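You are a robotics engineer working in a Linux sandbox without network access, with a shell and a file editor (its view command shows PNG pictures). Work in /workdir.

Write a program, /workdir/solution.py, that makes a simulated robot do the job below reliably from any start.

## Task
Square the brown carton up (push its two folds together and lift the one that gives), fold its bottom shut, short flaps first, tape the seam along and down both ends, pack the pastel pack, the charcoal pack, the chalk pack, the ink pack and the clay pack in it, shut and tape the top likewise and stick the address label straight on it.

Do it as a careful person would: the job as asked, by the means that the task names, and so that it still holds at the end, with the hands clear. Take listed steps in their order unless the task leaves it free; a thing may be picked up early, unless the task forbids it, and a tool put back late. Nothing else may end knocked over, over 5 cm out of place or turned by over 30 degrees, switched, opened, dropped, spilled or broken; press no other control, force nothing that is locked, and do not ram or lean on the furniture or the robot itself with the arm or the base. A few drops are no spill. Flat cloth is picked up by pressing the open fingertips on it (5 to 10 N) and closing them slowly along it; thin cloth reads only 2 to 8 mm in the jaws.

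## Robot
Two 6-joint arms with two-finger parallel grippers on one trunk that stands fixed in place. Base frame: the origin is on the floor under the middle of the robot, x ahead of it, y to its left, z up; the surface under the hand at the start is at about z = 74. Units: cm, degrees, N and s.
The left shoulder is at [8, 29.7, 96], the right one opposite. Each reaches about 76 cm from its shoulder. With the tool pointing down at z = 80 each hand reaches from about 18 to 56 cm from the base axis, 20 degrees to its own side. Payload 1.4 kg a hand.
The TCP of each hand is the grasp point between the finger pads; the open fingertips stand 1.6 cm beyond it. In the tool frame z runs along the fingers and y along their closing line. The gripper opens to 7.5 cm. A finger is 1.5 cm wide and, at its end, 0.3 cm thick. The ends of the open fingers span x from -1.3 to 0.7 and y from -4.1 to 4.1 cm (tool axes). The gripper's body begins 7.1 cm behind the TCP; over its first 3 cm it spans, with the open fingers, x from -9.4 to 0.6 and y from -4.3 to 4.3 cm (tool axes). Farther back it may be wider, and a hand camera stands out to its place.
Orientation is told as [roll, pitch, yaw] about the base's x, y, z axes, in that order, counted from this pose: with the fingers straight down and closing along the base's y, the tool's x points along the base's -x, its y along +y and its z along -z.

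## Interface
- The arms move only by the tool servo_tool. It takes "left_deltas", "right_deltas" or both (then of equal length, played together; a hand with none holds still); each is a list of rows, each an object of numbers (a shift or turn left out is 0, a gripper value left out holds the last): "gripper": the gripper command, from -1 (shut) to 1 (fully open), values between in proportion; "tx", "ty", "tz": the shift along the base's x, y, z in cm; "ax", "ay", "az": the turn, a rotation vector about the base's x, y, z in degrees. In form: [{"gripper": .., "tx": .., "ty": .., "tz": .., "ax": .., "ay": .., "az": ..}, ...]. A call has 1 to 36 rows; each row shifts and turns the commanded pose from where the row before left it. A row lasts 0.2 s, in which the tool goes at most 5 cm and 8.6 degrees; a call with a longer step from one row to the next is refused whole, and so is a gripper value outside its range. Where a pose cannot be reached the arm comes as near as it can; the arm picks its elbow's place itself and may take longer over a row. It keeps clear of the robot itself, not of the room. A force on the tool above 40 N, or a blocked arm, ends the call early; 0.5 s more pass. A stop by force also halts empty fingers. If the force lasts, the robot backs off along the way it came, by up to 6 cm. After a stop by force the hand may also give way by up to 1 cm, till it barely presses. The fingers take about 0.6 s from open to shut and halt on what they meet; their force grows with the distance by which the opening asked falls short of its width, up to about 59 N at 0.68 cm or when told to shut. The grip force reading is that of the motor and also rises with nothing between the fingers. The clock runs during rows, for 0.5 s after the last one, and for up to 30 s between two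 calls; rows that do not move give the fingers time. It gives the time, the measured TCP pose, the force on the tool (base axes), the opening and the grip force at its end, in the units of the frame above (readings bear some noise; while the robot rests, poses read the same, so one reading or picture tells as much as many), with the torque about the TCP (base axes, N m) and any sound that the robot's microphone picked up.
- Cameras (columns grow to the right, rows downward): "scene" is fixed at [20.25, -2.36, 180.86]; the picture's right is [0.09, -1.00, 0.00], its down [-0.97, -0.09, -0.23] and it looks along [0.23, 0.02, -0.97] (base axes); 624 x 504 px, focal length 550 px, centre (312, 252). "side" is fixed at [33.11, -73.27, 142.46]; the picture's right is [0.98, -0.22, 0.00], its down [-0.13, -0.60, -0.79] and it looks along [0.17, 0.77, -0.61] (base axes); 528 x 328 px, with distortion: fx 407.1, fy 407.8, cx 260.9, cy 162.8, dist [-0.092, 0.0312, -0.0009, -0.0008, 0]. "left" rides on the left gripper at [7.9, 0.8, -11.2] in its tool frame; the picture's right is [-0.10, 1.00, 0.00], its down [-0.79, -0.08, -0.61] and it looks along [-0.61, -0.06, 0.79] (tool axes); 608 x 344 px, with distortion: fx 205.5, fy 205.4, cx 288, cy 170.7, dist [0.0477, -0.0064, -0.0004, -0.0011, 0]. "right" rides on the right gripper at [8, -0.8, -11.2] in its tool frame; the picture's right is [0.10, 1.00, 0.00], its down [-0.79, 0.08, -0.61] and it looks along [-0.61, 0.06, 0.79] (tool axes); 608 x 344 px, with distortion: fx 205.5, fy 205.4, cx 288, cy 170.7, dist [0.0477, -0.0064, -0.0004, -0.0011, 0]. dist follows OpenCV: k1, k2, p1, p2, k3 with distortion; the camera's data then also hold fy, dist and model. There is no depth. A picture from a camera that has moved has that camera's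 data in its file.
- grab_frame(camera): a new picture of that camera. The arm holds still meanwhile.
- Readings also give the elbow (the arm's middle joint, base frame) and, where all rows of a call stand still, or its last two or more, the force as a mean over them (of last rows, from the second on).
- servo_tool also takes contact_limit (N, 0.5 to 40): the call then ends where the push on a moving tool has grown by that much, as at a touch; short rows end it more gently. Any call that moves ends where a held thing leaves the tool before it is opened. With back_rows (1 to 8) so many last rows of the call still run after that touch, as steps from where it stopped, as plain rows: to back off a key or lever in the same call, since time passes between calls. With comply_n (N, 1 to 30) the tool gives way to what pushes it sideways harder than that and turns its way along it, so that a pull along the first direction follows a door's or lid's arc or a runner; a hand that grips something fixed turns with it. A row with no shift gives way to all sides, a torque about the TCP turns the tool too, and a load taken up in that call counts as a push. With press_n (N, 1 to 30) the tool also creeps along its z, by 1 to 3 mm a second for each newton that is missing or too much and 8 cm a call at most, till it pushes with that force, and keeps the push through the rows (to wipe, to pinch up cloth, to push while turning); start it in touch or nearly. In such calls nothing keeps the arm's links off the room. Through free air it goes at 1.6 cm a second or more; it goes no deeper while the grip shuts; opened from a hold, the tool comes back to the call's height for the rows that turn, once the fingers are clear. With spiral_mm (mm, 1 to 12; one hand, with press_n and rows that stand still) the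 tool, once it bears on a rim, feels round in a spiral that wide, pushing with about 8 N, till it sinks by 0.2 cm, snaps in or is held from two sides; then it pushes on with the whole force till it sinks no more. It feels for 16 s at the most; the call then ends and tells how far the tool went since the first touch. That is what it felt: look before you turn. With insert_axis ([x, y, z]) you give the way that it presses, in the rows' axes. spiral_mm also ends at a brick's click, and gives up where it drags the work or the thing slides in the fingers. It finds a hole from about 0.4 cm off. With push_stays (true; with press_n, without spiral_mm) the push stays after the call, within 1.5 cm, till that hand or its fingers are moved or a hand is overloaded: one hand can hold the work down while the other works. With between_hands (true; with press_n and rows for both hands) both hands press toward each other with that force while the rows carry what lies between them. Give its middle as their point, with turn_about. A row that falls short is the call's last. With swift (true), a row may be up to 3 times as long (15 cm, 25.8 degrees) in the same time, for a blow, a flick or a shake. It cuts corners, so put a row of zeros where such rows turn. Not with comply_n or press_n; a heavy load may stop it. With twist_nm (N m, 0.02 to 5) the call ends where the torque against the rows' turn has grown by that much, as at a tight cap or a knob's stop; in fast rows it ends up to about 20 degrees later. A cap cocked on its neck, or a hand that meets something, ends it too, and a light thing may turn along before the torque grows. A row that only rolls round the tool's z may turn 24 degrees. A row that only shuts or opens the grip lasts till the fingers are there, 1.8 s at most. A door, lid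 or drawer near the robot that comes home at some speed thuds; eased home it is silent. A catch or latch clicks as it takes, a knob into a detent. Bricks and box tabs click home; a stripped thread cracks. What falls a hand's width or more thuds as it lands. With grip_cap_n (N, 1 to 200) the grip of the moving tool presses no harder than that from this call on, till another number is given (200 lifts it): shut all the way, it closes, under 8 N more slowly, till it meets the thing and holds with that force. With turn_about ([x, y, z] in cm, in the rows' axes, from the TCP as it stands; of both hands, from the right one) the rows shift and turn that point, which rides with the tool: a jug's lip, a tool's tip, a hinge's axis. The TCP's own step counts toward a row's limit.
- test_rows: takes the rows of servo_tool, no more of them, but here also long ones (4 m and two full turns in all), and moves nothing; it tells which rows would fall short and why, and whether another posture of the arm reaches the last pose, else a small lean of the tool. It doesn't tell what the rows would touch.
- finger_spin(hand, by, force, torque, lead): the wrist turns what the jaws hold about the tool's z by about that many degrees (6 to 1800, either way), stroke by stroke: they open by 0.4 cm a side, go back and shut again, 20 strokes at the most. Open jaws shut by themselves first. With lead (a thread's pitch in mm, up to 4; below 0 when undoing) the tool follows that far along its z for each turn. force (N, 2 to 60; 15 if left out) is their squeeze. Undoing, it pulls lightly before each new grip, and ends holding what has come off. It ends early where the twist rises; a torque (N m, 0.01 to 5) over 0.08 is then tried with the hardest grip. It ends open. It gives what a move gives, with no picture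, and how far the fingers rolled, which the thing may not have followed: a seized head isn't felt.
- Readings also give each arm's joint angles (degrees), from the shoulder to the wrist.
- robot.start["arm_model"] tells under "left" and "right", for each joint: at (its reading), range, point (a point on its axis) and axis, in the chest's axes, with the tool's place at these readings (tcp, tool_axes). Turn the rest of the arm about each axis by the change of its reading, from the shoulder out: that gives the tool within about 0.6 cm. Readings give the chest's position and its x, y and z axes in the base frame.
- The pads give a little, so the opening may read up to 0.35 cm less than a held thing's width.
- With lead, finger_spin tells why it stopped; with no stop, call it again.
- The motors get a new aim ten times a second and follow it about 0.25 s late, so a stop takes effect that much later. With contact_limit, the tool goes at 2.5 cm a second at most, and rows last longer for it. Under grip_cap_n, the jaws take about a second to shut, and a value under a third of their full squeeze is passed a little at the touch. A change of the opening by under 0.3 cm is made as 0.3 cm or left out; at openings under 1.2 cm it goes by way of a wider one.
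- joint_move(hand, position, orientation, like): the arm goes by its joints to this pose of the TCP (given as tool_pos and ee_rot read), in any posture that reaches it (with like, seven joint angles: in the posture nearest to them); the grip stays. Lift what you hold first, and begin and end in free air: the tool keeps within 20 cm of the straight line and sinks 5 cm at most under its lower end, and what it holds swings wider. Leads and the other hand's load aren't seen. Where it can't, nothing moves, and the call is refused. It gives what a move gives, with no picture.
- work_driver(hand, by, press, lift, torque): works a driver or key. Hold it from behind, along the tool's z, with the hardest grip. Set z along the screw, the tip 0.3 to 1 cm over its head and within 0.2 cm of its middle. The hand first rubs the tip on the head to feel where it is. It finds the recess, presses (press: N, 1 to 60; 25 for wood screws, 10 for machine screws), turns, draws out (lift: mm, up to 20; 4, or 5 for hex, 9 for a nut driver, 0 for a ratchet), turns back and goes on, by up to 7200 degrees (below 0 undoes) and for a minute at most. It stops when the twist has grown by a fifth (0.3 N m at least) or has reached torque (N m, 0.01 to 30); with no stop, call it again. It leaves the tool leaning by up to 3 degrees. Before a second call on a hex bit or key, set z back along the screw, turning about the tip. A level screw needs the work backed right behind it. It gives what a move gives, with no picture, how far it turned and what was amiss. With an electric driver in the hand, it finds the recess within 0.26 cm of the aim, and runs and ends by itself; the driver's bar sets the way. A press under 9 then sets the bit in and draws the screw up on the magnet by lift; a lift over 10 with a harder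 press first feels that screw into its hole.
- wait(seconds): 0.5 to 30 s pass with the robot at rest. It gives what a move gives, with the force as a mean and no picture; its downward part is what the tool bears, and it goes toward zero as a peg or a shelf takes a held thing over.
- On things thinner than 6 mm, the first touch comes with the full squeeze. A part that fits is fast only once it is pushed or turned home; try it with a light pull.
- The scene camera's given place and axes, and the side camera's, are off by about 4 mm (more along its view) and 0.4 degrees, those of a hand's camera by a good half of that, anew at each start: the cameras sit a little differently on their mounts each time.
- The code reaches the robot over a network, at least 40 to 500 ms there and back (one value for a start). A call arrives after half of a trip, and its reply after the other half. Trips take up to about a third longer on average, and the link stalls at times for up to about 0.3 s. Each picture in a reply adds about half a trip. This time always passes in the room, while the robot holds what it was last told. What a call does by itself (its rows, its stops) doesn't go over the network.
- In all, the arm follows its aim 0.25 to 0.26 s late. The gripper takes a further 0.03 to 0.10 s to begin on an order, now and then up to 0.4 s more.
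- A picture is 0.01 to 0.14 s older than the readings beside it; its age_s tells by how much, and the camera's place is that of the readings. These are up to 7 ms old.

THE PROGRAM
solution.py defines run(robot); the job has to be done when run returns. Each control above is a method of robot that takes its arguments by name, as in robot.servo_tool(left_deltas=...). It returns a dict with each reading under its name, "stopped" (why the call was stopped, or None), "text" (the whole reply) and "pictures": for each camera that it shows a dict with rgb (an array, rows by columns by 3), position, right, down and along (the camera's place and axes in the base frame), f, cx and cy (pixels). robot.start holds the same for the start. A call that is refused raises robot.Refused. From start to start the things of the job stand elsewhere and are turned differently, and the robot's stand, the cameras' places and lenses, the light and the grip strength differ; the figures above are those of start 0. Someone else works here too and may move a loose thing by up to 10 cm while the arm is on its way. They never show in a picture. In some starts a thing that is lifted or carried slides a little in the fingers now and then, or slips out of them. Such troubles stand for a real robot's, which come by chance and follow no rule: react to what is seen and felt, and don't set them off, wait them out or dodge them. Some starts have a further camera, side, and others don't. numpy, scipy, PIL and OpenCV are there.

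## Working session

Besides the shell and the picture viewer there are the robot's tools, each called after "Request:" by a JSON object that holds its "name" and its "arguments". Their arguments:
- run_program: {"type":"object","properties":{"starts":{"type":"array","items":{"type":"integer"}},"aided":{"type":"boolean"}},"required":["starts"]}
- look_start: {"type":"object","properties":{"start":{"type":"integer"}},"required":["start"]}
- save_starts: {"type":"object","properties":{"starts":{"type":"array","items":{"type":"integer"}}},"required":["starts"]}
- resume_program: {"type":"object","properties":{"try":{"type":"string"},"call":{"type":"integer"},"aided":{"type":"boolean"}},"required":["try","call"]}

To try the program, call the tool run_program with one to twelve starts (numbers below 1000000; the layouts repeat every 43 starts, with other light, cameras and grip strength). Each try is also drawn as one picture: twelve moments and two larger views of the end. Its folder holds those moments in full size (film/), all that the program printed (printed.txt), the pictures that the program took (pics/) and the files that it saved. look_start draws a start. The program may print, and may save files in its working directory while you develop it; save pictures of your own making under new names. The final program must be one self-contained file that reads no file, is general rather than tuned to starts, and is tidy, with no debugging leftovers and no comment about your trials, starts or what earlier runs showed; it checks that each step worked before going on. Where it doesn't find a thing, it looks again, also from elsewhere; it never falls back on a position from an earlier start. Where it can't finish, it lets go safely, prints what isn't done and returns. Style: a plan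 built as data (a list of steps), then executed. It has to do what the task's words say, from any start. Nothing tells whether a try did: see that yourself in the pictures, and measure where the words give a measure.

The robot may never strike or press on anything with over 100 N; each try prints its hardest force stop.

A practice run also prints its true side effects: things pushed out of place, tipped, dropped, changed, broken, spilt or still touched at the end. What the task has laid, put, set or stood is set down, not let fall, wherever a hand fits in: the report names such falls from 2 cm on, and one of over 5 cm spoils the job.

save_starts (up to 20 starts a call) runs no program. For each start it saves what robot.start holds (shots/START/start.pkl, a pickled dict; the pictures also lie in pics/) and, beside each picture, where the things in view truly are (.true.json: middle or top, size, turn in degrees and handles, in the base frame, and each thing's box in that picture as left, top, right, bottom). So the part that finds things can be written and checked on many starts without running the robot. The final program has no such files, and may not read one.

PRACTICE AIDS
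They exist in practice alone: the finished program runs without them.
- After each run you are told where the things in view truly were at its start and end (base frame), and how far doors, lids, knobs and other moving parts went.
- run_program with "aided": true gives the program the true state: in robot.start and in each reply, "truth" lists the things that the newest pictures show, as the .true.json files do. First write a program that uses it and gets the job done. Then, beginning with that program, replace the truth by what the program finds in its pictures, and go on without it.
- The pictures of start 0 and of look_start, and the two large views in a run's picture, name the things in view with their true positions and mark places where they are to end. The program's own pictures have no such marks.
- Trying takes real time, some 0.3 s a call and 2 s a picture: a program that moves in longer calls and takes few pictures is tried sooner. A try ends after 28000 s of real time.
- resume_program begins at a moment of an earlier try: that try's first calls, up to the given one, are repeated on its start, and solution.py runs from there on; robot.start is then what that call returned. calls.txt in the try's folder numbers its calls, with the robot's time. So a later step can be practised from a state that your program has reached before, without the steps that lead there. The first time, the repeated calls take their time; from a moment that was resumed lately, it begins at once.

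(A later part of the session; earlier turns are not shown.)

```bash
cd /workdir; cat parts/p6*
```

```text
# ---------------------------------------------------------------- the flaps

FACE = vec(0.4, 0, 1.6)


def other(hand):
    return "right" if hand == "left" else "left"


def short_grip(job, depth):
    """The left hand's pose on the upright short flap at its end."""
    along, across = axes(job.places["carton"])
    rotation = frame(sin(28) * across - cos(28) * Z, -across)
    point = at_height(job.places["carton"], job.crease + 3) + HALF_LONG * along + 0.5 * across
    return backed(placing(TIP, point, rotation), (4.5 - depth) / cos(28))


def long_grip(job, depth):
    """The right hand's pose on the upright near long flap."""
    along, across = axes(job.places["carton"])
    lean = 44 - 1.3 * depth
    point = at_height(job.places["carton"], job.crease + 7.85 - depth) + (0.6 * depth - 9.7) * along - HALF_SHORT * across
    return placing(TIP, point, frame(sin(lean) * along - cos(lean) * Z, -along))


def hold_flap(job, hand, grip):
    """Holds the carton still by an upright flap."""
    if hand in job.anchors:
        return
    for _ in range(3):
        job.travel(hand, grip(job, -2), width=5, hold=1)
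        if job.anchors or not job.moved("carton"):
            break
    job.line(hand, shifted(grip(job, 4.5), job.aim[hand][0] - job.pose(hand)[0]), speed=2, hold=1)
    job.settle(hand, grip(job, 4.5)[0], 0.3, 1)
    job.grip(hand, 0, grip_cap_n=200)
    dbg(job, "hold", hand, job.width(hand), "truth")
    if not 0.1 < job.width(hand) < 1:
        raise Failed("the fingers missed the flap")
    job.anchors.add(hand)


def leave_flap(job, hand, grip):
    if hand in job.anchors:
        job.grip(hand, 5)
        job.line(hand, grip(job, -2))
        job.anchors.remove(hand)


def at_long_wall(job, hand):
    """The tool's axes and the spot of it that touches. The left hand leans in along the far wall, the right one against the near wall."""
    along, across = axes(job.places["carton"])
    if hand == "left":
        return turn(along, -5) @ frame(-sin(53) * along - cos(53) * Z, along), FACE
    return leaning(heading(across), 36, 85), TIP


class Bender:
    """Pushes a flap over with shut fingertips. It feels where they are, and adapts its push so that they do not slide."""

    # How far to bend, the first force, the angle by which the flap may run ahead, the fingertips' last distance from the
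    # crease, and how far the wall gives way unfelt for each newton.
    WAYS = {"left": (153, 6, 6, 5.8, 0), "right": (153, 6, 6, 5.8, 0), "far": (87, 8.3, 3, 4.7, 0.06), "near": (87, 8.3, 3, 5.2, 0.06)}

    def __init__(self, job, name):
        self.job, self.name, self.short, self.hand = job, name, name in SIDE, {"far": "left", "near": "right"}.get(name, name)
        self.until, self.force, self.lead, self.last_radius, self.give = self.WAYS[name]
        self.along, self.across = axes(job.places["carton"])
        self.end = SIDE[self.hand] * self.along
        self.out, self.edge = (self.end, self.across) if self.short else (SIDE[self.hand] * self.across, self.end)
        self.hinge = at_height(job.places["carton"], job.crease)
        self.hinge += HALF_LONG * self.out if self.short else HALF_SHORT * self.out + 0.8 * self.end + 0.35 * Z
        self.angle, self.farther, self.aside, self.drift = job.flaps[name], 0, 0, 0 * Z

    def flap(self, angle):
        return cos(angle) * Z - sin(angle) * self.out

    def crease(self, angle, force):
        return self.hinge + self.drift - self.give * force * cos(angle) * self.out

    def radius(self, angle):
        return np.interp(angle, (25, 70), (5.8 if self.short else 5.6, self.last_radius))

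    def contact(self, angle):
        """The tool's axes, and the spot of it that touches."""
        if not self.short:
            return at_long_wall(self.job, self.hand)
        lean, spin = np.interp(angle, (0, 60, 80, 100, 130, 160), (28, 34, 38, 40, 28, 12)), np.interp(angle, (15, 60), (0, 90))
        rotation = turn(self.along, -10) @ frame(-sin(lean) * self.end - cos(lean) * Z, sin(spin) * self.end - cos(spin) * self.across)
        return rotation, vec(0.4 * sin(spin), 0, 1.6)

    def aim(self, angle, force=0, off=0, held_as=None):
        rotation, spot = self.contact(angle if held_as is None else held_as)
        point = self.crease(angle, force) + self.aside * self.edge
        point += (self.radius(angle) + self.farther) * self.flap(angle) - (0.3 + off) * self.flap(angle + 90)
        return bearing(self.hand, spot, point, rotation, force * self.flap(angle + 90))

    def way(self):
        return self.hand, [self.aim(0, off=2.7)] + [self.aim(angle) for angle in range(0, self.until, 20)]

    def feel(self, goal, force):
        """The flap's angle, and how far the fingertips are from the crease and from their place along it."""
        arm = self.job.spot(self.hand, self.contact(goal)[1]) + 0.3 * self.flap(goal + 90) - self.crease(goal, force)
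        return goal + wrap(np.degrees(np.arctan2(-arm @ self.out, arm[2])) - goal), np.hypot(arm @ self.out, arm[2]), arm @ self.edge

    def bend(self, backing, drift):
        """Bends the flap step by step, and tells whether it got there.

        The other hand takes the push: backing gives its aim for a level force, and drift how far the carton has given way.
        """
        job, hand, force, before = self.job, self.hand, self.force, self.aim(self.angle, off=2.7)
        job.travel(hand, before, width=0, hold=1)
        job.settle(hand, before[0], 0.3, 1)
        lag = (job.aim[hand][0] - before[0]) * self.short
        self.farther, self.aside = lag @ self.flap(self.angle), lag @ self.edge
        steps = [(self.angle, 0), (self.angle + 15, 0.6 * force), (self.angle + 23, force)]
        for _ in range(24):
            job.follow({hand: [self.aim(*step) for step in steps], other(hand): [backing(push * cos(angle)) for angle, push in steps]},
                       speed=1.2, spin=5)
            self.drift, goal = drift(), steps[-1][0]
            self.angle, reach, off = self.feel(goal, force)
            dbg(job, self.name, round(goal), round(self.angle), reach, off, force, self.farther, self.drift @ self.out, *["truth"] * (not self.short))
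            if not 2.8 < reach < 7.7 or not self.short and self.angle > 102:
                job.flaps[self.name] = max(job.flaps[self.name], 0.62 * goal)
                break
            job.flaps[self.name] = max(job.flaps[self.name], 0.62 * self.angle - 3)
            if self.angle > self.until:
                return True
            force = np.clip(force + 0.12 * (goal + self.lead - self.angle), 3, 13)
            self.farther = np.clip(self.farther * (1 if self.short else 0.6) + 0.45 * (self.radius(self.angle) - reach), -1.2, 1.4 if self.short else 0.6)
            self.aside = np.clip(self.aside - 0.5 * off, -1.5, 1.5) * self.short
            steps = [(min(self.angle + 10, self.until + 7), force)]
        return False

    def finish(self, bent):
        """Holds the bent flap till its crease has set, and lets it spring back."""
        job = self.job
        if not bent:
            here = job.pose(self.hand)
            job.line(self.hand, here, shifted(here, 4 * Z), shifted(here, self.out + 9 * Z), speed=2)
            raise Failed(f"the fingers slid off the {self.name} flap")
        job.wait(3 if self.short else 5)
        dbg(job, "bent", vec(*self.feel(self.angle, 0)), "truth")
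        self.farther = self.aside = 0
        steps = [(at, off) for at, off in ((130, 0), (100, 0), (75, 1), (55, 2.5)) if at < self.angle] + [(30, 5)]
        job.line(self.hand, *[self.aim(at, off=off, held_as=self.angle) for at, off in steps], speed=2)
        job.note("carton", job.places["carton"])


def keep_in_reach(job, name):
    """Looks at the carton, and steers it back if it stands so that the hands cannot hold it and fold a short flap."""
    job.find("carton")
    ways = [("left", [short_grip(job, -2)]), ("right", [long_grip(job, -2)]), Bender(job, name).way()]
    if any(min(job.room(hand, poses, 0, ("carton", *PACKS))) < 0 for hand, poses in ways):
        steer(job, 96, 0.8)


def fold_short(job, name):
    """Bends a short flap far in, so that it springs back to level. The other hand holds an upright flap."""
    anchor = other(name)
    if not job.anchors:
        keep_in_reach(job, name)
    hold_flap(job, anchor, long_grip if anchor == "right" else short_grip)
    leave_flap(job, name, short_grip if name == "left" else long_grip)
    bender, rest, origin = Bender(job, name), job.aim[anchor], job.pose(anchor)[0]
    bent = bender.bend(lambda push: pushing(anchor, rest, 0 * Z, 0.6 * push * bender.out), lambda: (job.pose(anchor)[0] - origin) * (1, 1, 0))
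    job.line(anchor, rest)
    bender.finish(bent)


def behind_wall(job, hand, force=0, off=0, up=0):
    """The aim with which shut fingers back a long wall at its crease: the left hand's the far one, the right hand's the near one."""
    along, across = axes(job.places["carton"])
    (rotation, spot), (s, thick) = at_long_wall(job, hand), ((-0.5, 1.2) if hand == "left" else (1, 0.3))
    point = at_height(job.places["carton"], job.crease - 2 + up) + s * along + (HALF_SHORT + thick + off) * SIDE[hand] * across
    return bearing(hand, spot, point, rotation, -force * (SIDE[hand] * across + 0.25 * Z))


def fold_long(job, name):
    """Folds a long flap while the other hand backs the opposite wall."""
    hand = "right" if name == "far" else "left"
    leave_flap(job, "right", long_grip)
    steer(job, TAPING_YAW, 1.2 if name == "far" else 1.8)
    for _ in range(3):
        job.travel(hand, behind_wall(job, hand, 0, 2.5, 3), width=0, hold=1)
        if not job.moved("carton"):
            break
    job.line(hand, behind_wall(job, hand, 0, 2), hold=1, speed=1.5)
    job.settle(hand, behind_wall(job, hand, 0, 2)[0], 0.3, 1)
    job.line(hand, behind_wall(job, hand), speed=0.7)
    bender, wall = Bender(job, name), behind_wall(job, hand)[0]
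    bent = bender.bend(lambda push: behind_wall(job, hand, 0.8 * push), lambda: (job.pose(hand)[0] - wall) @ bender.out * bender.out)
    job.line(hand, behind_wall(job, hand), behind_wall(job, hand, 0, 3), behind_wall(job, hand, 0, 3, 5))
    bender.finish(bent)


# ---------------------------------------------------------------- moving the carton between two fingertips

PIVOT_Z = 82.6


class Clamp:
    """Holds the carton with shut fingertips on the middles of its end walls, or of its sides.

    Fingers that lean by 42 degrees or less get a hold on the card; flatter ones reach farther, but slide.
    """

    def __init__(self, job, z, lean, roll, force, swing=10, sideways=False):
        self.job, self.z, self.lean, self.roll, self.force, self.swing, self.sideways = job, z, lean, roll, force, swing, sideways

    def axis(self, place, limit=(0, 180)):
        return axes((0, 0, np.clip(place[2] - 90 * self.sideways, *limit)))[0]

    def pose(self, hand, place, off=0, up=0):
        side, half = SIDE[hand], HALF_SHORT if self.sideways else HALF_LONG
        facing = self.axis(place, vec(69, 111) + 11 * side)
        rotation = turn(facing, -self.swing) @ leaning(heading(-side * facing), self.lean, -self.roll * side)
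        return placing(TIP, at_height(place, self.z + up) + (half + 0.5 + off) * side * self.axis(place), rotation)

    def reaches(self, *places):
        rooms = [self.job.room(hand, [self.pose(hand, place, off) for place in places for off in (0, 2.5)], 0, ("carton", *PACKS)) for hand in SIDE]
        return all(joints > 0 and gap > -0.5 for joints, gap in rooms)

    def carry(self, places, up=0, share=1, speed=1, spin=4, hold=1, **options):
        self.job.follow({hand: [pushing(hand, self.pose(hand, place, 0, up), TIP, 0.45 * Z * (up > 1) - share * self.force * side * self.axis(place))
                                for place in places] for hand, side in SIDE.items()}, speed, spin, hold=hold, **options)

    def take(self):
        job = self.job
        for _ in range(3):
            for hand in SIDE:
                job.travel(hand, self.pose(hand, job.places["carton"], 2.5), width=0, hold=1)
            if not job.moved("carton"):
                break
        place = job.places["carton"][:3]
        for hand in SIDE:
            job.settle(hand, self.pose(hand, place, 2.5)[0], 0.25, 1)
        for share in (0, 1):
            self.carry([place], share=share, hold=share)
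        return place

    def leave(self, place):
        self.job.follow({hand: [self.pose(hand, place, off, up) for off, up in ((0, 0), (2.5, 0), (3, 3))] for hand in SIDE}, speed=1.5)
        self.job.note("carton", place)


def choose_clamp(job, place, goal):
    """A hold that brings the carton to a goal, or else as far towards it as can be, and that place."""
    z, lean, force = job.crease - 2.5, np.interp(job.work[0], (41, 43.5), (50, 56)), 5.5 if job.crease == BOTTOM_UP else 8
    for share in (1, 0.6, 0.3):
        to = place + share * (goal - place)
        for swing in (10, 25, 40, -10):
            for fits, clamp in ((max(place[2], to[2]) < 120, Clamp(job, z, 42, 70, force, swing)),
                                (min(place[2], to[2]) > 120, Clamp(job, z, 42, 70, force, swing, True)), (True, Clamp(job, z, lean, 10, force, swing))):
                if fits and clamp.reaches(place, to):
                    return clamp, to
    raise Failed("the carton is out of reach")


def astray(place, goal):
    """How far a place is from a goal, in shares of what does no harm."""
    return max(norm((place - goal)[:2]) / 2.5, abs(place[2] - goal[2]) / 5)


def steer(job, yaw, slack=1):
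    """Slides and turns the carton to the work place, unless it is near enough. The fingers lead it by as much as it trails."""
    goal = vec(*job.work, yaw)
    for passes in range(5):
        place = job.find("carton")[:3]
        if astray(place, goal) < slack + 0.2 * passes:
            return
        clamp, to = choose_clamp(job, place, goal)
        aim, ahead = clamp.take(), to
        for _ in range(4):
            clamp.carry(np.linspace(aim, ahead, int(astray(aim, ahead) / 3) + 2)[1:], speed=1.2, hold=2)
            job.note("carton", ahead)
            job.seek(job.view(), "carton")
            before, place, aim = place, job.places["carton"][:3], ahead
            ahead = to + np.clip(aim + 0.8 * (to - place) - to, (-2.5, -2.5, -16), (2.5, 2.5, 16))
            dbg(job, "steer", clamp.lean, clamp.sideways, clamp.swing, to, aim, place)
            if not 0.5 < astray(place, to) < astray(before, to) + 0.3 or clamp.lean > 45 or not clamp.reaches(ahead):
                break
        clamp.leave((aim + place) / 2)
    raise Failed("the carton would not follow the fingers")


def turn_over(job):
    """Lifts the carton by its ends, below its middle, so that its shut end swings down."""
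    steer(job, 90, 1.8)
    x, clamp = max(min(job.work[0], 40), job.front + 9), Clamp(job, PIVOT_Z, 42, 70, 7, 20)
    goal = vec(x - 1, max(job.work[1], 1.5 * (x - 40)), 90)
    clamp.carry(np.linspace(clamp.take(), goal, 4)[1:], hold=0)
    for clamp.swing, hold in ((20, 1), (-20, 3), (0, 1)):
        clamp.carry([goal], 7.4, spin=5, hold=hold)
    dbg(job, "hung", "truth")
    clamp.carry([goal], 2.5, hold=0)
    clamp.carry([goal], 0, speed=0.3, may_stop=True)
    clamp.leave(goal)
    if tape_leg(job, "left")[:, 0].min() > LEG_CONTRAST:
        raise Failed("the carton did not swing over")
    job.crease, job.flaps = UPRIGHT, dict.fromkeys(FLAPS, 0)
    job.find("carton")
```

```bash
cd /workdir; cat parts/p8*; cat parts/p9*
```

```text
# ---------------------------------------------------------------- the packs

PAD = vec(-0.3, 0, 0.9)
# Two stacks in the middle, clear of the short flaps' swing: how far across, the height of what is beneath, and the turn.
# The hand goes a little farther across than there is room, so that the light carton's wall comes to lie against it.
BERTHS = {"pastel": (5, 74.8, 0), "charcoal": (-4.6, 74.8, 0), "chalk": (-4.3, 77, 0), "ink": (5, 77.2, 0), "clay": (-4, 79.8, 90)}


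def pack_pose(top, yaw, pitch=0, roll=0):
    return placing(PAD, top - Z, turn(Z, yaw) @ turn(X, roll) @ turn(Y, -pitch) @ DOWN)


def pack_opening(name):
    return min(PACKS[name][1][1] + 2.6, OPEN)


def pack_grasp(job, name, place):
    """The most upright (yaw, pitch, roll) with which the left hand can take a pack, if there is one."""
    top = at_height(place, TABLE + PACKS[name][1][2])
    grasps = [(place[2] + flip, pitch, roll) for pitch in (0, 5, -5, 10, -10, 15, -15) for roll in (0, 5, -5, 10, -10) for flip in (0, 180)]
    for grasp in sorted(grasps, key=lambda g: abs(g[1]) + 2 * abs(g[2])):
        pose = pack_pose(top, *grasp)
        joints, gap = job.room("left", [pose, backed(pose, 5)], pack_opening(name), (name, "table"))
        if joints > 4 and gap > 0.4:
            return grasp
    return None


def lane(job, name, way):
    """Points that cover what a pack sweeps on a way."""
    return np.vstack([footprint(job.places[name] + share * way, PACKS[name][1]) for share in np.linspace(0.2, 1, 7)])


def drag_ways(job, name, near, avoid):
    """Shifts that bring a pack clear of the work place and of circles to avoid, and into easy reach if it has to come near; the best first."""
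    place, ways, circles = job.places[name], [], np.array([(*job.work, 16), *avoid])
    for x in np.arange(job.front + 7, 70, 2):
        for y in range(12, 44, 2):
            way, reach = vec(x - place[0], y - place[1], 0), norm(vec(x, y) - arm_base("left")[:2])
            end = footprint(place + way, PACKS[name][1])
            if 24 < reach < (51 if near else 64) and norm(way) > 2 and (norm(end[:, None, :2] - circles[:, :2]) > circles[:, 2]).all():
                on_way, at_end = job.gap(lane(job, name, way), name), job.gap(end, name)
                if at_end > 0.5:
                    ways.append((norm(way) + 0.7 * max(0, reach - 47) + 8 * max(0, 3 - at_end) + 12 * max(0, 1 - on_way), *way))
    return [vec(*way[1:]) for way in sorted(ways)[:80]]


def plan_drag(job, name, near, avoid):
    """The pose with the shut fingertips on a pack's top, and the way to draw it, if there is one.

    Best are steep fingers, which do not slide, on the rear of the top, where they do not tip it.
    """
    place, size = job.places[name], PACKS[name][1]
    outward, ways = heading(at_height(place, 0) - arm_base("left")), drag_ways(job, name, near, avoid)
    for leans, rear, gap in (((10, 20, 30, 39), 1, 1.5), ((30, 36, 41, 0, -15), 0.4, 1), ((20, 30, 36, 41, 0, -15), 0, 0.3), ((60, 66), 1, 0.3)):
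        rotations = np.array([leaning(outward + aside, lean, roll) for lean in leans for aside in (0, 25, -25, 60) for roll in (0, 60, -60, 105, -105)])
        for way in ways:
            rim = ((size[:2] / 2 - 0.9) / (abs(unit(way) @ turn(Z, place[2])[:, :2]) + 1e-6)).min()
            heel = at_height(place, TABLE + size[2]) - rear * rim * unit(way)
            points = heel + np.array([2.5 * Z, *np.linspace(0 * Z, way, 6)])[:, None] - rotations @ TIP
            q, margins = inverse("left", points, np.broadcast_to(rotations, (*points.shape, 3)))
            free = (margins.min(0) > 1.5) & (job.clearance("left", q, 0, (name, "table", *PACKS) if gap < 1 else (name, "table"), other=False).min(0) > gap)
            if free.any() and (not near or pack_grasp(job, name, place + way)):
                return placing(TIP, heel, rotations[free.argmax()]), way
    return None, None


def drag(job, name, near=False, avoid=(), first=True):
    """Draws a pack out of the way, or near; or else the pack that hinders this. Tells whether the hand could get at one."""
    place, (start, way) = job.places[name], plan_drag(job, name, near, avoid)
    swept, room = (lane(job, name, 0 * Z), 5) if start is None else (lane(job, name, way), 0)
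    gap, other = min([(block_distance(job.solids[other], swept).min(), other) for other in PACKS.keys() & job.solids.keys() - {name}], default=(9, None))
    if first and gap < room and drag(job, other, avoid=[*avoid, *[(x, y, room + 2.5) for x, y, _ in swept]], first=False):
        return True
    if start is None:
        return False
    job.travel("left", shifted(start, 2.5 * Z), width=0, hold=1)
    if job.seek_near(name) > 1.5:
        return True
    start = shifted(start, (job.places[name] - place) * (1, 1, 0))
    job.line("left", shifted(job.aim["left"], start[0] + 1.5 * Z - job.pose("left")[0]), speed=1, hold=1)
    job.settle("left", start[0] + 1.5 * Z, 0.25, 1)
    lag = (job.aim["left"][0] - job.pose("left")[0]) * (1, 1, 0)
    job.line("left", shifted(start, lag), pushing("left", shifted(start, lag), TIP, -5 * Z), speed=0.6, hold=1)
    dbg(job, "drag", name, place, way, np.degrees(np.arccos(-start[1][2, 2])), turn_between(DOWN, start[1]))
    level = job.spot("left", TIP)[2]
    for share in np.linspace(0, 1, int(norm(way) / 4) + 2)[1:]:
        job.line("left", pushing("left", shifted(start, share * way), TIP, 2.5 * unit(way) - 5 * Z), speed=1.2)
        if abs(job.spot("left", TIP)[2] - level) > 0.8:
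            break
    job.line("left", job.pose("left"), shifted(job.pose("left"), 4 * Z), speed=1.5, hold=1)
    dbg(job, "dragged", name, job.spot("left", TIP), "slide")
    job.note(name, place + way)
    job.seek_near(name)
    return True


def clear_work_place(job):
    """Draws aside the packs that lie where the carton is to stand, or behind that."""
    for name in PACKS:
        for tried in range(4):
            if job.places[name][1] < job.work[1] + 9.5 or norm(footprint(job.places[name], PACKS[name][1])[:, :2] - job.work).min() < 12.5:
                drag(job, name, first=tried < 2)


def clear_left_fold(job):
    """Draws aside the packs that would keep the left hand from its fold."""
    place = choose_flat_place(job)
    for name in PACKS:
        if fold_room(job, place)[0] > fold_room(job, place, name)[0] + 1.5:
            drag(job, name, avoid=[(*on(place, (22, 0, 0))[:2], 7)], first=False)


def seize(job, name):
    """Takes a pack from the table, having looked at it from close by."""
    size, pose = PACKS[name][1], None
    for tried in range(9):
        grasp = pack_grasp(job, name, job.places[name])
        if grasp is None:
            pose = None
            if not drag(job, name, near=True, first=tried < 3):
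                raise Failed(f"the {name} pack cannot be drawn near")
            continue
        looked, pose = pose, pack_pose(at_height(job.places[name], TABLE + size[2]), *grasp)
        if looked and norm(looked[0] - pose[0]) < 1.5 and norm(turn_between(looked[1], pose[1])) < 20:
            break
        job.travel("left", backed(pose, 4.5), width=pack_opening(name), hold=2)
        job.seek_near(name)
    else:
        raise Failed(f"the {name} pack cannot be reached")
    over = backed(pose, 2.8)
    job.line("left", shifted(over, job.aim["left"][0] - job.pose("left")[0]), speed=1.5, hold=1)
    job.settle("left", over[0], 0.2)
    job.shift("left", pose[0] - over[0], speed=0.6, hold=1)
    job.settle("left", pose[0], 0.35, 1)
    job.grip("left", 0, grip_cap_n=12)
    if abs(job.width("left") - size[1]) > 0.5:
        raise Failed(f"the fingers missed the {name} pack")
    place = find_pack(job.view("left"), name, around(job.places[name], 8))
    point, rotation = job.pose("left")
    offset = 0 if place is None else (at_height(place, point[2]) - point - rotation @ PAD) @ unit(rotation[:, 0] * (1, 1, 0))
    dbg(job, "seized", name, grasp, job.width("left"), offset, "pack")
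    job.forget(name)
    job.hold("left", name, np.array([(x * size[0], 0, size[2] / 2, 2.8) for x in (-0.25, 0.25)]))
    job.pack_taken_at = pose
    job.line("left", backed(job.aim["left"], 5), speed=2)
    return np.clip(offset, -1, 1)


def put_pack_back(job):
    name, pose = job.held["left"], job.pack_taken_at
    job.travel("left", backed(pose, 6), hold=1)
    job.line("left", backed(pose, 2), backed(pose, -0.1), speed=0.7, hold=1)
    job.grip("left", pack_opening(name))
    job.hold("left", None)
    job.note(name, job.places[name])
    job.line("left", backed(pose, 6))


def reachable(pose):
    """The pose, tipped away from the left shoulder as far as the arm needs to reach it."""
    axis = np.cross(pose[0] - arm_base("left"), Z)
    tipped = [placing(PAD, pose[0] + pose[1] @ PAD, turn(axis, angle) @ pose[1]) for angle in range(0, 40, 2)]
    return next((option for option in tipped if margin("left", option) > 3), tipped[-1])


def stow(job, name, offset):
    """Lowers the pack in the hand to its berth. The hand's body goes in first, then its camera."""
    size, (aside, floor, twist) = PACKS[name][1], BERTHS[name]
    top, roll = floor + size[2], 0 if twist else 10 * np.sign(aside)

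    def pose(s, b, z, rolled=0):
        place = job.places["carton"]
        along, across = axes(place)
        return reachable(pack_pose(at_height(place, z) + s * along + b * across, place[2] + twist - 180, 0, rolled))

    entry, s = ((0, 0.3 * aside), 0) if twist else ((1.5, 0.2 * aside), np.clip(-offset, -0.8, 0.4))
    for _ in range(3):
        job.travel("left", pose(*entry, 94.5 + size[2]), hold=1)
        if not job.moved("carton"):
            break
    job.line("left", pose(*entry, 91), pose(*entry, 86.5), speed=2, hold=1)
    job.settle("left", pose(*entry, 86.5)[0], 0.3, 1)
    lag = (job.aim["left"][0] - job.pose("left")[0]) * (1, 1, 0)
    way = [pose(0, aside, top + 3)] if twist else [pose(*entry, 84.2), pose(-0.8, entry[1], 83.6), pose(s, aside, max(82, top + 1.3), roll)]
    way.append(pose(s, aside, top + 1.2, roll))
    job.line("left", *[shifted(step, lag) for step in way], speed=1.2, spin=5, hold=1)
    job.settle("left", way[-1][0], 0.3, 1)
    job.shift("left", -1.5 * Z, speed=0.7, hold=1)
    high = job.pose("left")[0][2] - way[-1][0][2] + 1.2
    dbg(job, "stowed", name, high, job.force("left"), "pack")
    if high < 1.8:
        job.grip("left", size[1] + 0.9)
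        job.hold("left", None)
    out = backed((job.pose("left")[0], way[-1][1]), 3.2)
    job.line("left", out, *([] if twist else [pose(-0.3, entry[1], max(84, top + 3.5))]), pose(*entry, 87), pose(*entry, 97), speed=2)
    if high >= 1.8:
        raise Failed("the hand did not get down into the carton")


def inside(job, name):
    """Whether a pack is seen in the carton."""
    carton = job.find("carton")
    place = find_pack(job.view(), name, around(carton, 11), BERTHS[name][1])
    dbg(job, "berth", name, None if place is None else (at_height(place, 0) - at_height(carton, 0)) @ np.array(axes(carton)).T, "pack")
    return place is not None


def pack(job, name):
    if name not in job.solids and inside(job, name):
        return
    steer(job, 90, 2.2)
    job.find(name)
    stow(job, name, seize(job, name))
    job.travel("left", ASIDE)
    if not inside(job, name) and job.seek(job.view(), name):
        raise Failed(f"the {name} pack is not in the carton")


# ---------------------------------------------------------------- the label

LABEL_YAW, LABEL_ASIDE = 80, 2.8


def label_pose(edge, yaw, depth, pitch, skew):
    """The pose that holds a label so deep from the middle of its near edge, with the hand skewed in the label's plane."""
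    ahead = turn(Z, yaw) @ X
    rotation = frame(cos(pitch) * ahead - sin(pitch) * Z, -Z) @ turn(Z, 90) @ turn(Y, skew)
    return placing(0.8 * Z, edge + (depth - 0.8) * ahead, rotation)


def feeder_pose(place, depth, skew):
    return label_pose(on(place, (-LABEL[0] / 2, 0, 0), LABEL_Z), place[2], depth, 28, skew)


def choose_skew(job):
    """The hand's skew that leaves the arm the most room, at the feeder and over the carton."""
    def mark(skew):
        joints, gap = job.room("right", [feeder_pose(job.places["label"], depth, skew) for depth in (-2, 1.7)], 4.5, ("feeder",))
        over_lid = label_pose(on(job.places["carton"], (-LABEL[0] / 2, 0, 2), UPRIGHT), LABEL_YAW, 1.7, 30, skew)
        return min(joints, margin("right", over_lid), 12) + 3 * min(gap, 2) - 0.1 * abs(skew)

    return max(range(-35, 36, 5), key=mark)


def take_label(job):
    """Draws the label off its feeder by the end that stands over."""
    steer(job, LABEL_YAW, 1.8)
    job.find("label")
    for _ in range(3):
        place, job.skew = job.places["label"], choose_skew(job)
        before, at = (feeder_pose(place, depth, job.skew) for depth in (-2, 1.7))
        job.travel("right", before, width=4.5, hold=1)
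        if not job.moved("label"):
            break
    job.settle("right", before[0])
    job.shift("right", at[0] - before[0], speed=1, hold=1)
    job.settle("right", at[0])
    job.grip("right", 0, grip_cap_n=200)
    job.hold("right", "label", np.array([(x, 0, z, 1.5) for x in (-2.5, 2.5) for z in (3, 7, 10)]))
    job.line("right", shifted(at, 9 * (Z - axes(place)[0])), speed=1, hold=1)
    dbg(job, "label taken", job.skew, job.width("right"), "label")


def over_label(place, s, up, b=0):
    return placing(TIP, on(place, (s, b, up), UPRIGHT + LID), leaning(-60, 40))


def dab(job, place, s, b=0):
    """Presses a spot of the label with the left hand's fingertips."""
    pose = over_label(place, s, 0, b)
    job.line("left", over_label(place, s, 1.8, b), speed=1.5)
    job.line("left", pose, pushing("left", pose, TIP, -8 * Z), speed=1, hold=3)


def lay_label(job):
    """Lays the label along the lid, pins its free end and draws the right hand's fingers from under the other."""
    def held(s, up):
        return label_pose(on(place, (s, 0, up + 0.3), UPRIGHT + LID), place[2], 1.7, 30, job.skew)

    job.find("carton")
    for _ in range(3):
        carton = job.places["carton"]
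        place = vec(*on(carton, (0, LABEL_ASIDE, 0))[:2], carton[2])
        job.travel("right", held(-3.5, 10), hold=1)
        if not job.moved("carton"):
            break
    job.settle("right", held(-3.5, 10)[0])
    job.line("right", held(-3.5, 6.5), held(-5.2, 3.5), held(-5.7, 1.2), speed=1, hold=1)
    job.settle("right", held(-5.7, 1.2)[0], 0.3, 1)
    job.hold("right", None)
    view = job.view()
    seen = find_label(view, UPRIGHT + LID + 0.6, place)
    dbg(job, "label down", seen, place, "label")
    if seen is None and find_label(view, LABEL_Z, job.places["label"]) is not None:
        raise Failed("the label stayed on its feeder", back=1)
    if seen is not None and 4 < abs(wrap(seen[2] - place[2], 180)) < 25:
        place[2] -= wrap(seen[2] - place[2], 180)
        job.line("right", held(-5.7, 1.2), speed=1, spin=2, hold=1)
    job.travel("left", over_label(place, 4, 4), width=0, hold=1)
    dab(job, place, 4)
    job.line("right", held(-5.7, 1.8), width=1.6, hold=3)
    job.line("right", held(-8.5, 2.2), speed=0.6)
    job.line("right", held(-12.5, 3), held(-16, 6), speed=1.5)
    job.line("left", over_label(place, 4, 0), over_label(place, 4, 6))


def find_laid_label(job):
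    job.park(*SIDE)
    carton = job.find("carton")
    for view in job.views("carton"):
        place = find_label(view, UPRIGHT + LID, carton)
        dbg(job, "label seen", place, carton, "label")
        if place is not None:
            return vec(place[0], place[1], carton[2] + wrap(place[2] - carton[2], 180))
    raise Failed("the label is not to be seen on the lid")


def press_label(job):
    """Presses the label down all over, from its pinned end on, and looks whether it lies straight."""
    place = find_laid_label(job)
    job.travel("left", over_label(place, 2.5, 4), width=0, hold=1)
    for s, b in ((2.2, 0), (0, 0), (-2.2, 0), (-4.5, 0), (-4.5, 2.4), (0, 2.4), (4.5, 2.4), (4.5, -2.4), (0, -2.4), (-4.5, -2.4)):
        dab(job, place, s, b)
        job.line("left", over_label(place, s, 1.8, b))
    job.shift("left", 6 * Z)
    if abs(find_laid_label(job)[2] - job.places["carton"][2]) > 8:
        raise Failed("the label is askew")


# ---------------------------------------------------------------- the plan

PLAN = [
    ("look round", survey),
    *[(f"learn where the {hand} hand is", calibrate, hand) for hand in SIDE],
    ("clear the work place", clear_work_place),
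    ("lay the gun ready", turn_gun),
    ("make room at the carton's left fold", clear_left_fold),
    ("square the carton up", square),
    ("stand it bottom up", stand_up),
    *[(f"fold the bottom's {name} short flap", fold_short, name) for name in ("right", "left")],
    *[(f"fold the bottom's {name} long flap", fold_long, name) for name in ("far", "near")],
    ("tape the bottom", tape),
    ("check the bottom's tape", check_tape, 90),
    ("turn it over", turn_over),
    *[(f"pack the {name} pack", pack, name) for name in PACKS],
    *[(f"fold the top's {name} short flap", fold_short, name) for name in ("right", "left")],
    *[(f"fold the top's {name} long flap", fold_long, name) for name in ("far", "near")],
    ("tape the top", tape),
    ("check the top's tape", check_tape, LABEL_YAW),
    ("take the label", take_label),
    ("lay the label on", lay_label),
    ("press the label down", press_label),
    ("put the gun back", return_gun),
]


def let_go(job):
    """Eases every push, puts down what the hands carry, and draws them back."""
    job.follow({hand: [job.pose(hand)] for hand in SIDE}, speed=1.5, may_stop=True)
    job.anchors.clear()
    for hand in SIDE:
        if job.width(hand) < 1 and job.held[hand] != "label":
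            job.hold(hand, None)
        if job.width(hand) > 0.1 and not job.held[hand]:
            job.grip(hand, min(job.width(hand) + 2, OPEN))
        if norm(job.aim[hand][0] - PARKED[hand][0]) > 3:
            job.line(hand, backed(job.aim[hand], 3), shifted(backed(job.aim[hand], 4), 5 * Z), speed=2, may_stop=True)
    if job.held["right"] == "gun":
        put_gun(job, job.places["gun rest"])
    if job.held["left"]:
        put_pack_back(job)
    job.park(*SIDE)


def attempt(job, words, step, *arguments):
    """Runs a step. Where it goes wrong, it tells the trouble."""
    try:
        step(job, *arguments)
    except Exception as trouble:
        dbg(job, "trouble")
        print(f"Could not {words}: {trouble}")
        return trouble
    return None


def execute(job, number=0):
    """Goes through the plan, with three tries for each step. Tells what is not done."""
    tries, undone = [0] * len(PLAN), []
    while number < len(PLAN):
        dbg(job, "step", number)
        trouble = attempt(job, *PLAN[number])
        if trouble is None:
            dbg(job, "done", number)
            number += 1
            continue
        for _ in range(2):
            if attempt(job, "let go", let_go) is None:
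                break
        tries[number] += 1
        if tries[number] < 3:
            number -= getattr(trouble, "back", 0)
        else:
            last = number + 1 if PLAN[number][1] in (check_tape, return_gun) else len(PLAN) - ("gun home" in job.places)
            undone += [words for words, *_ in PLAN[number:last]]
            number = last
    return undone


def run(robot):
    undone = execute(Job(robot))
    print("Not done: " + "; ".join(undone) if undone else "The carton is packed, taped and labelled.")
```

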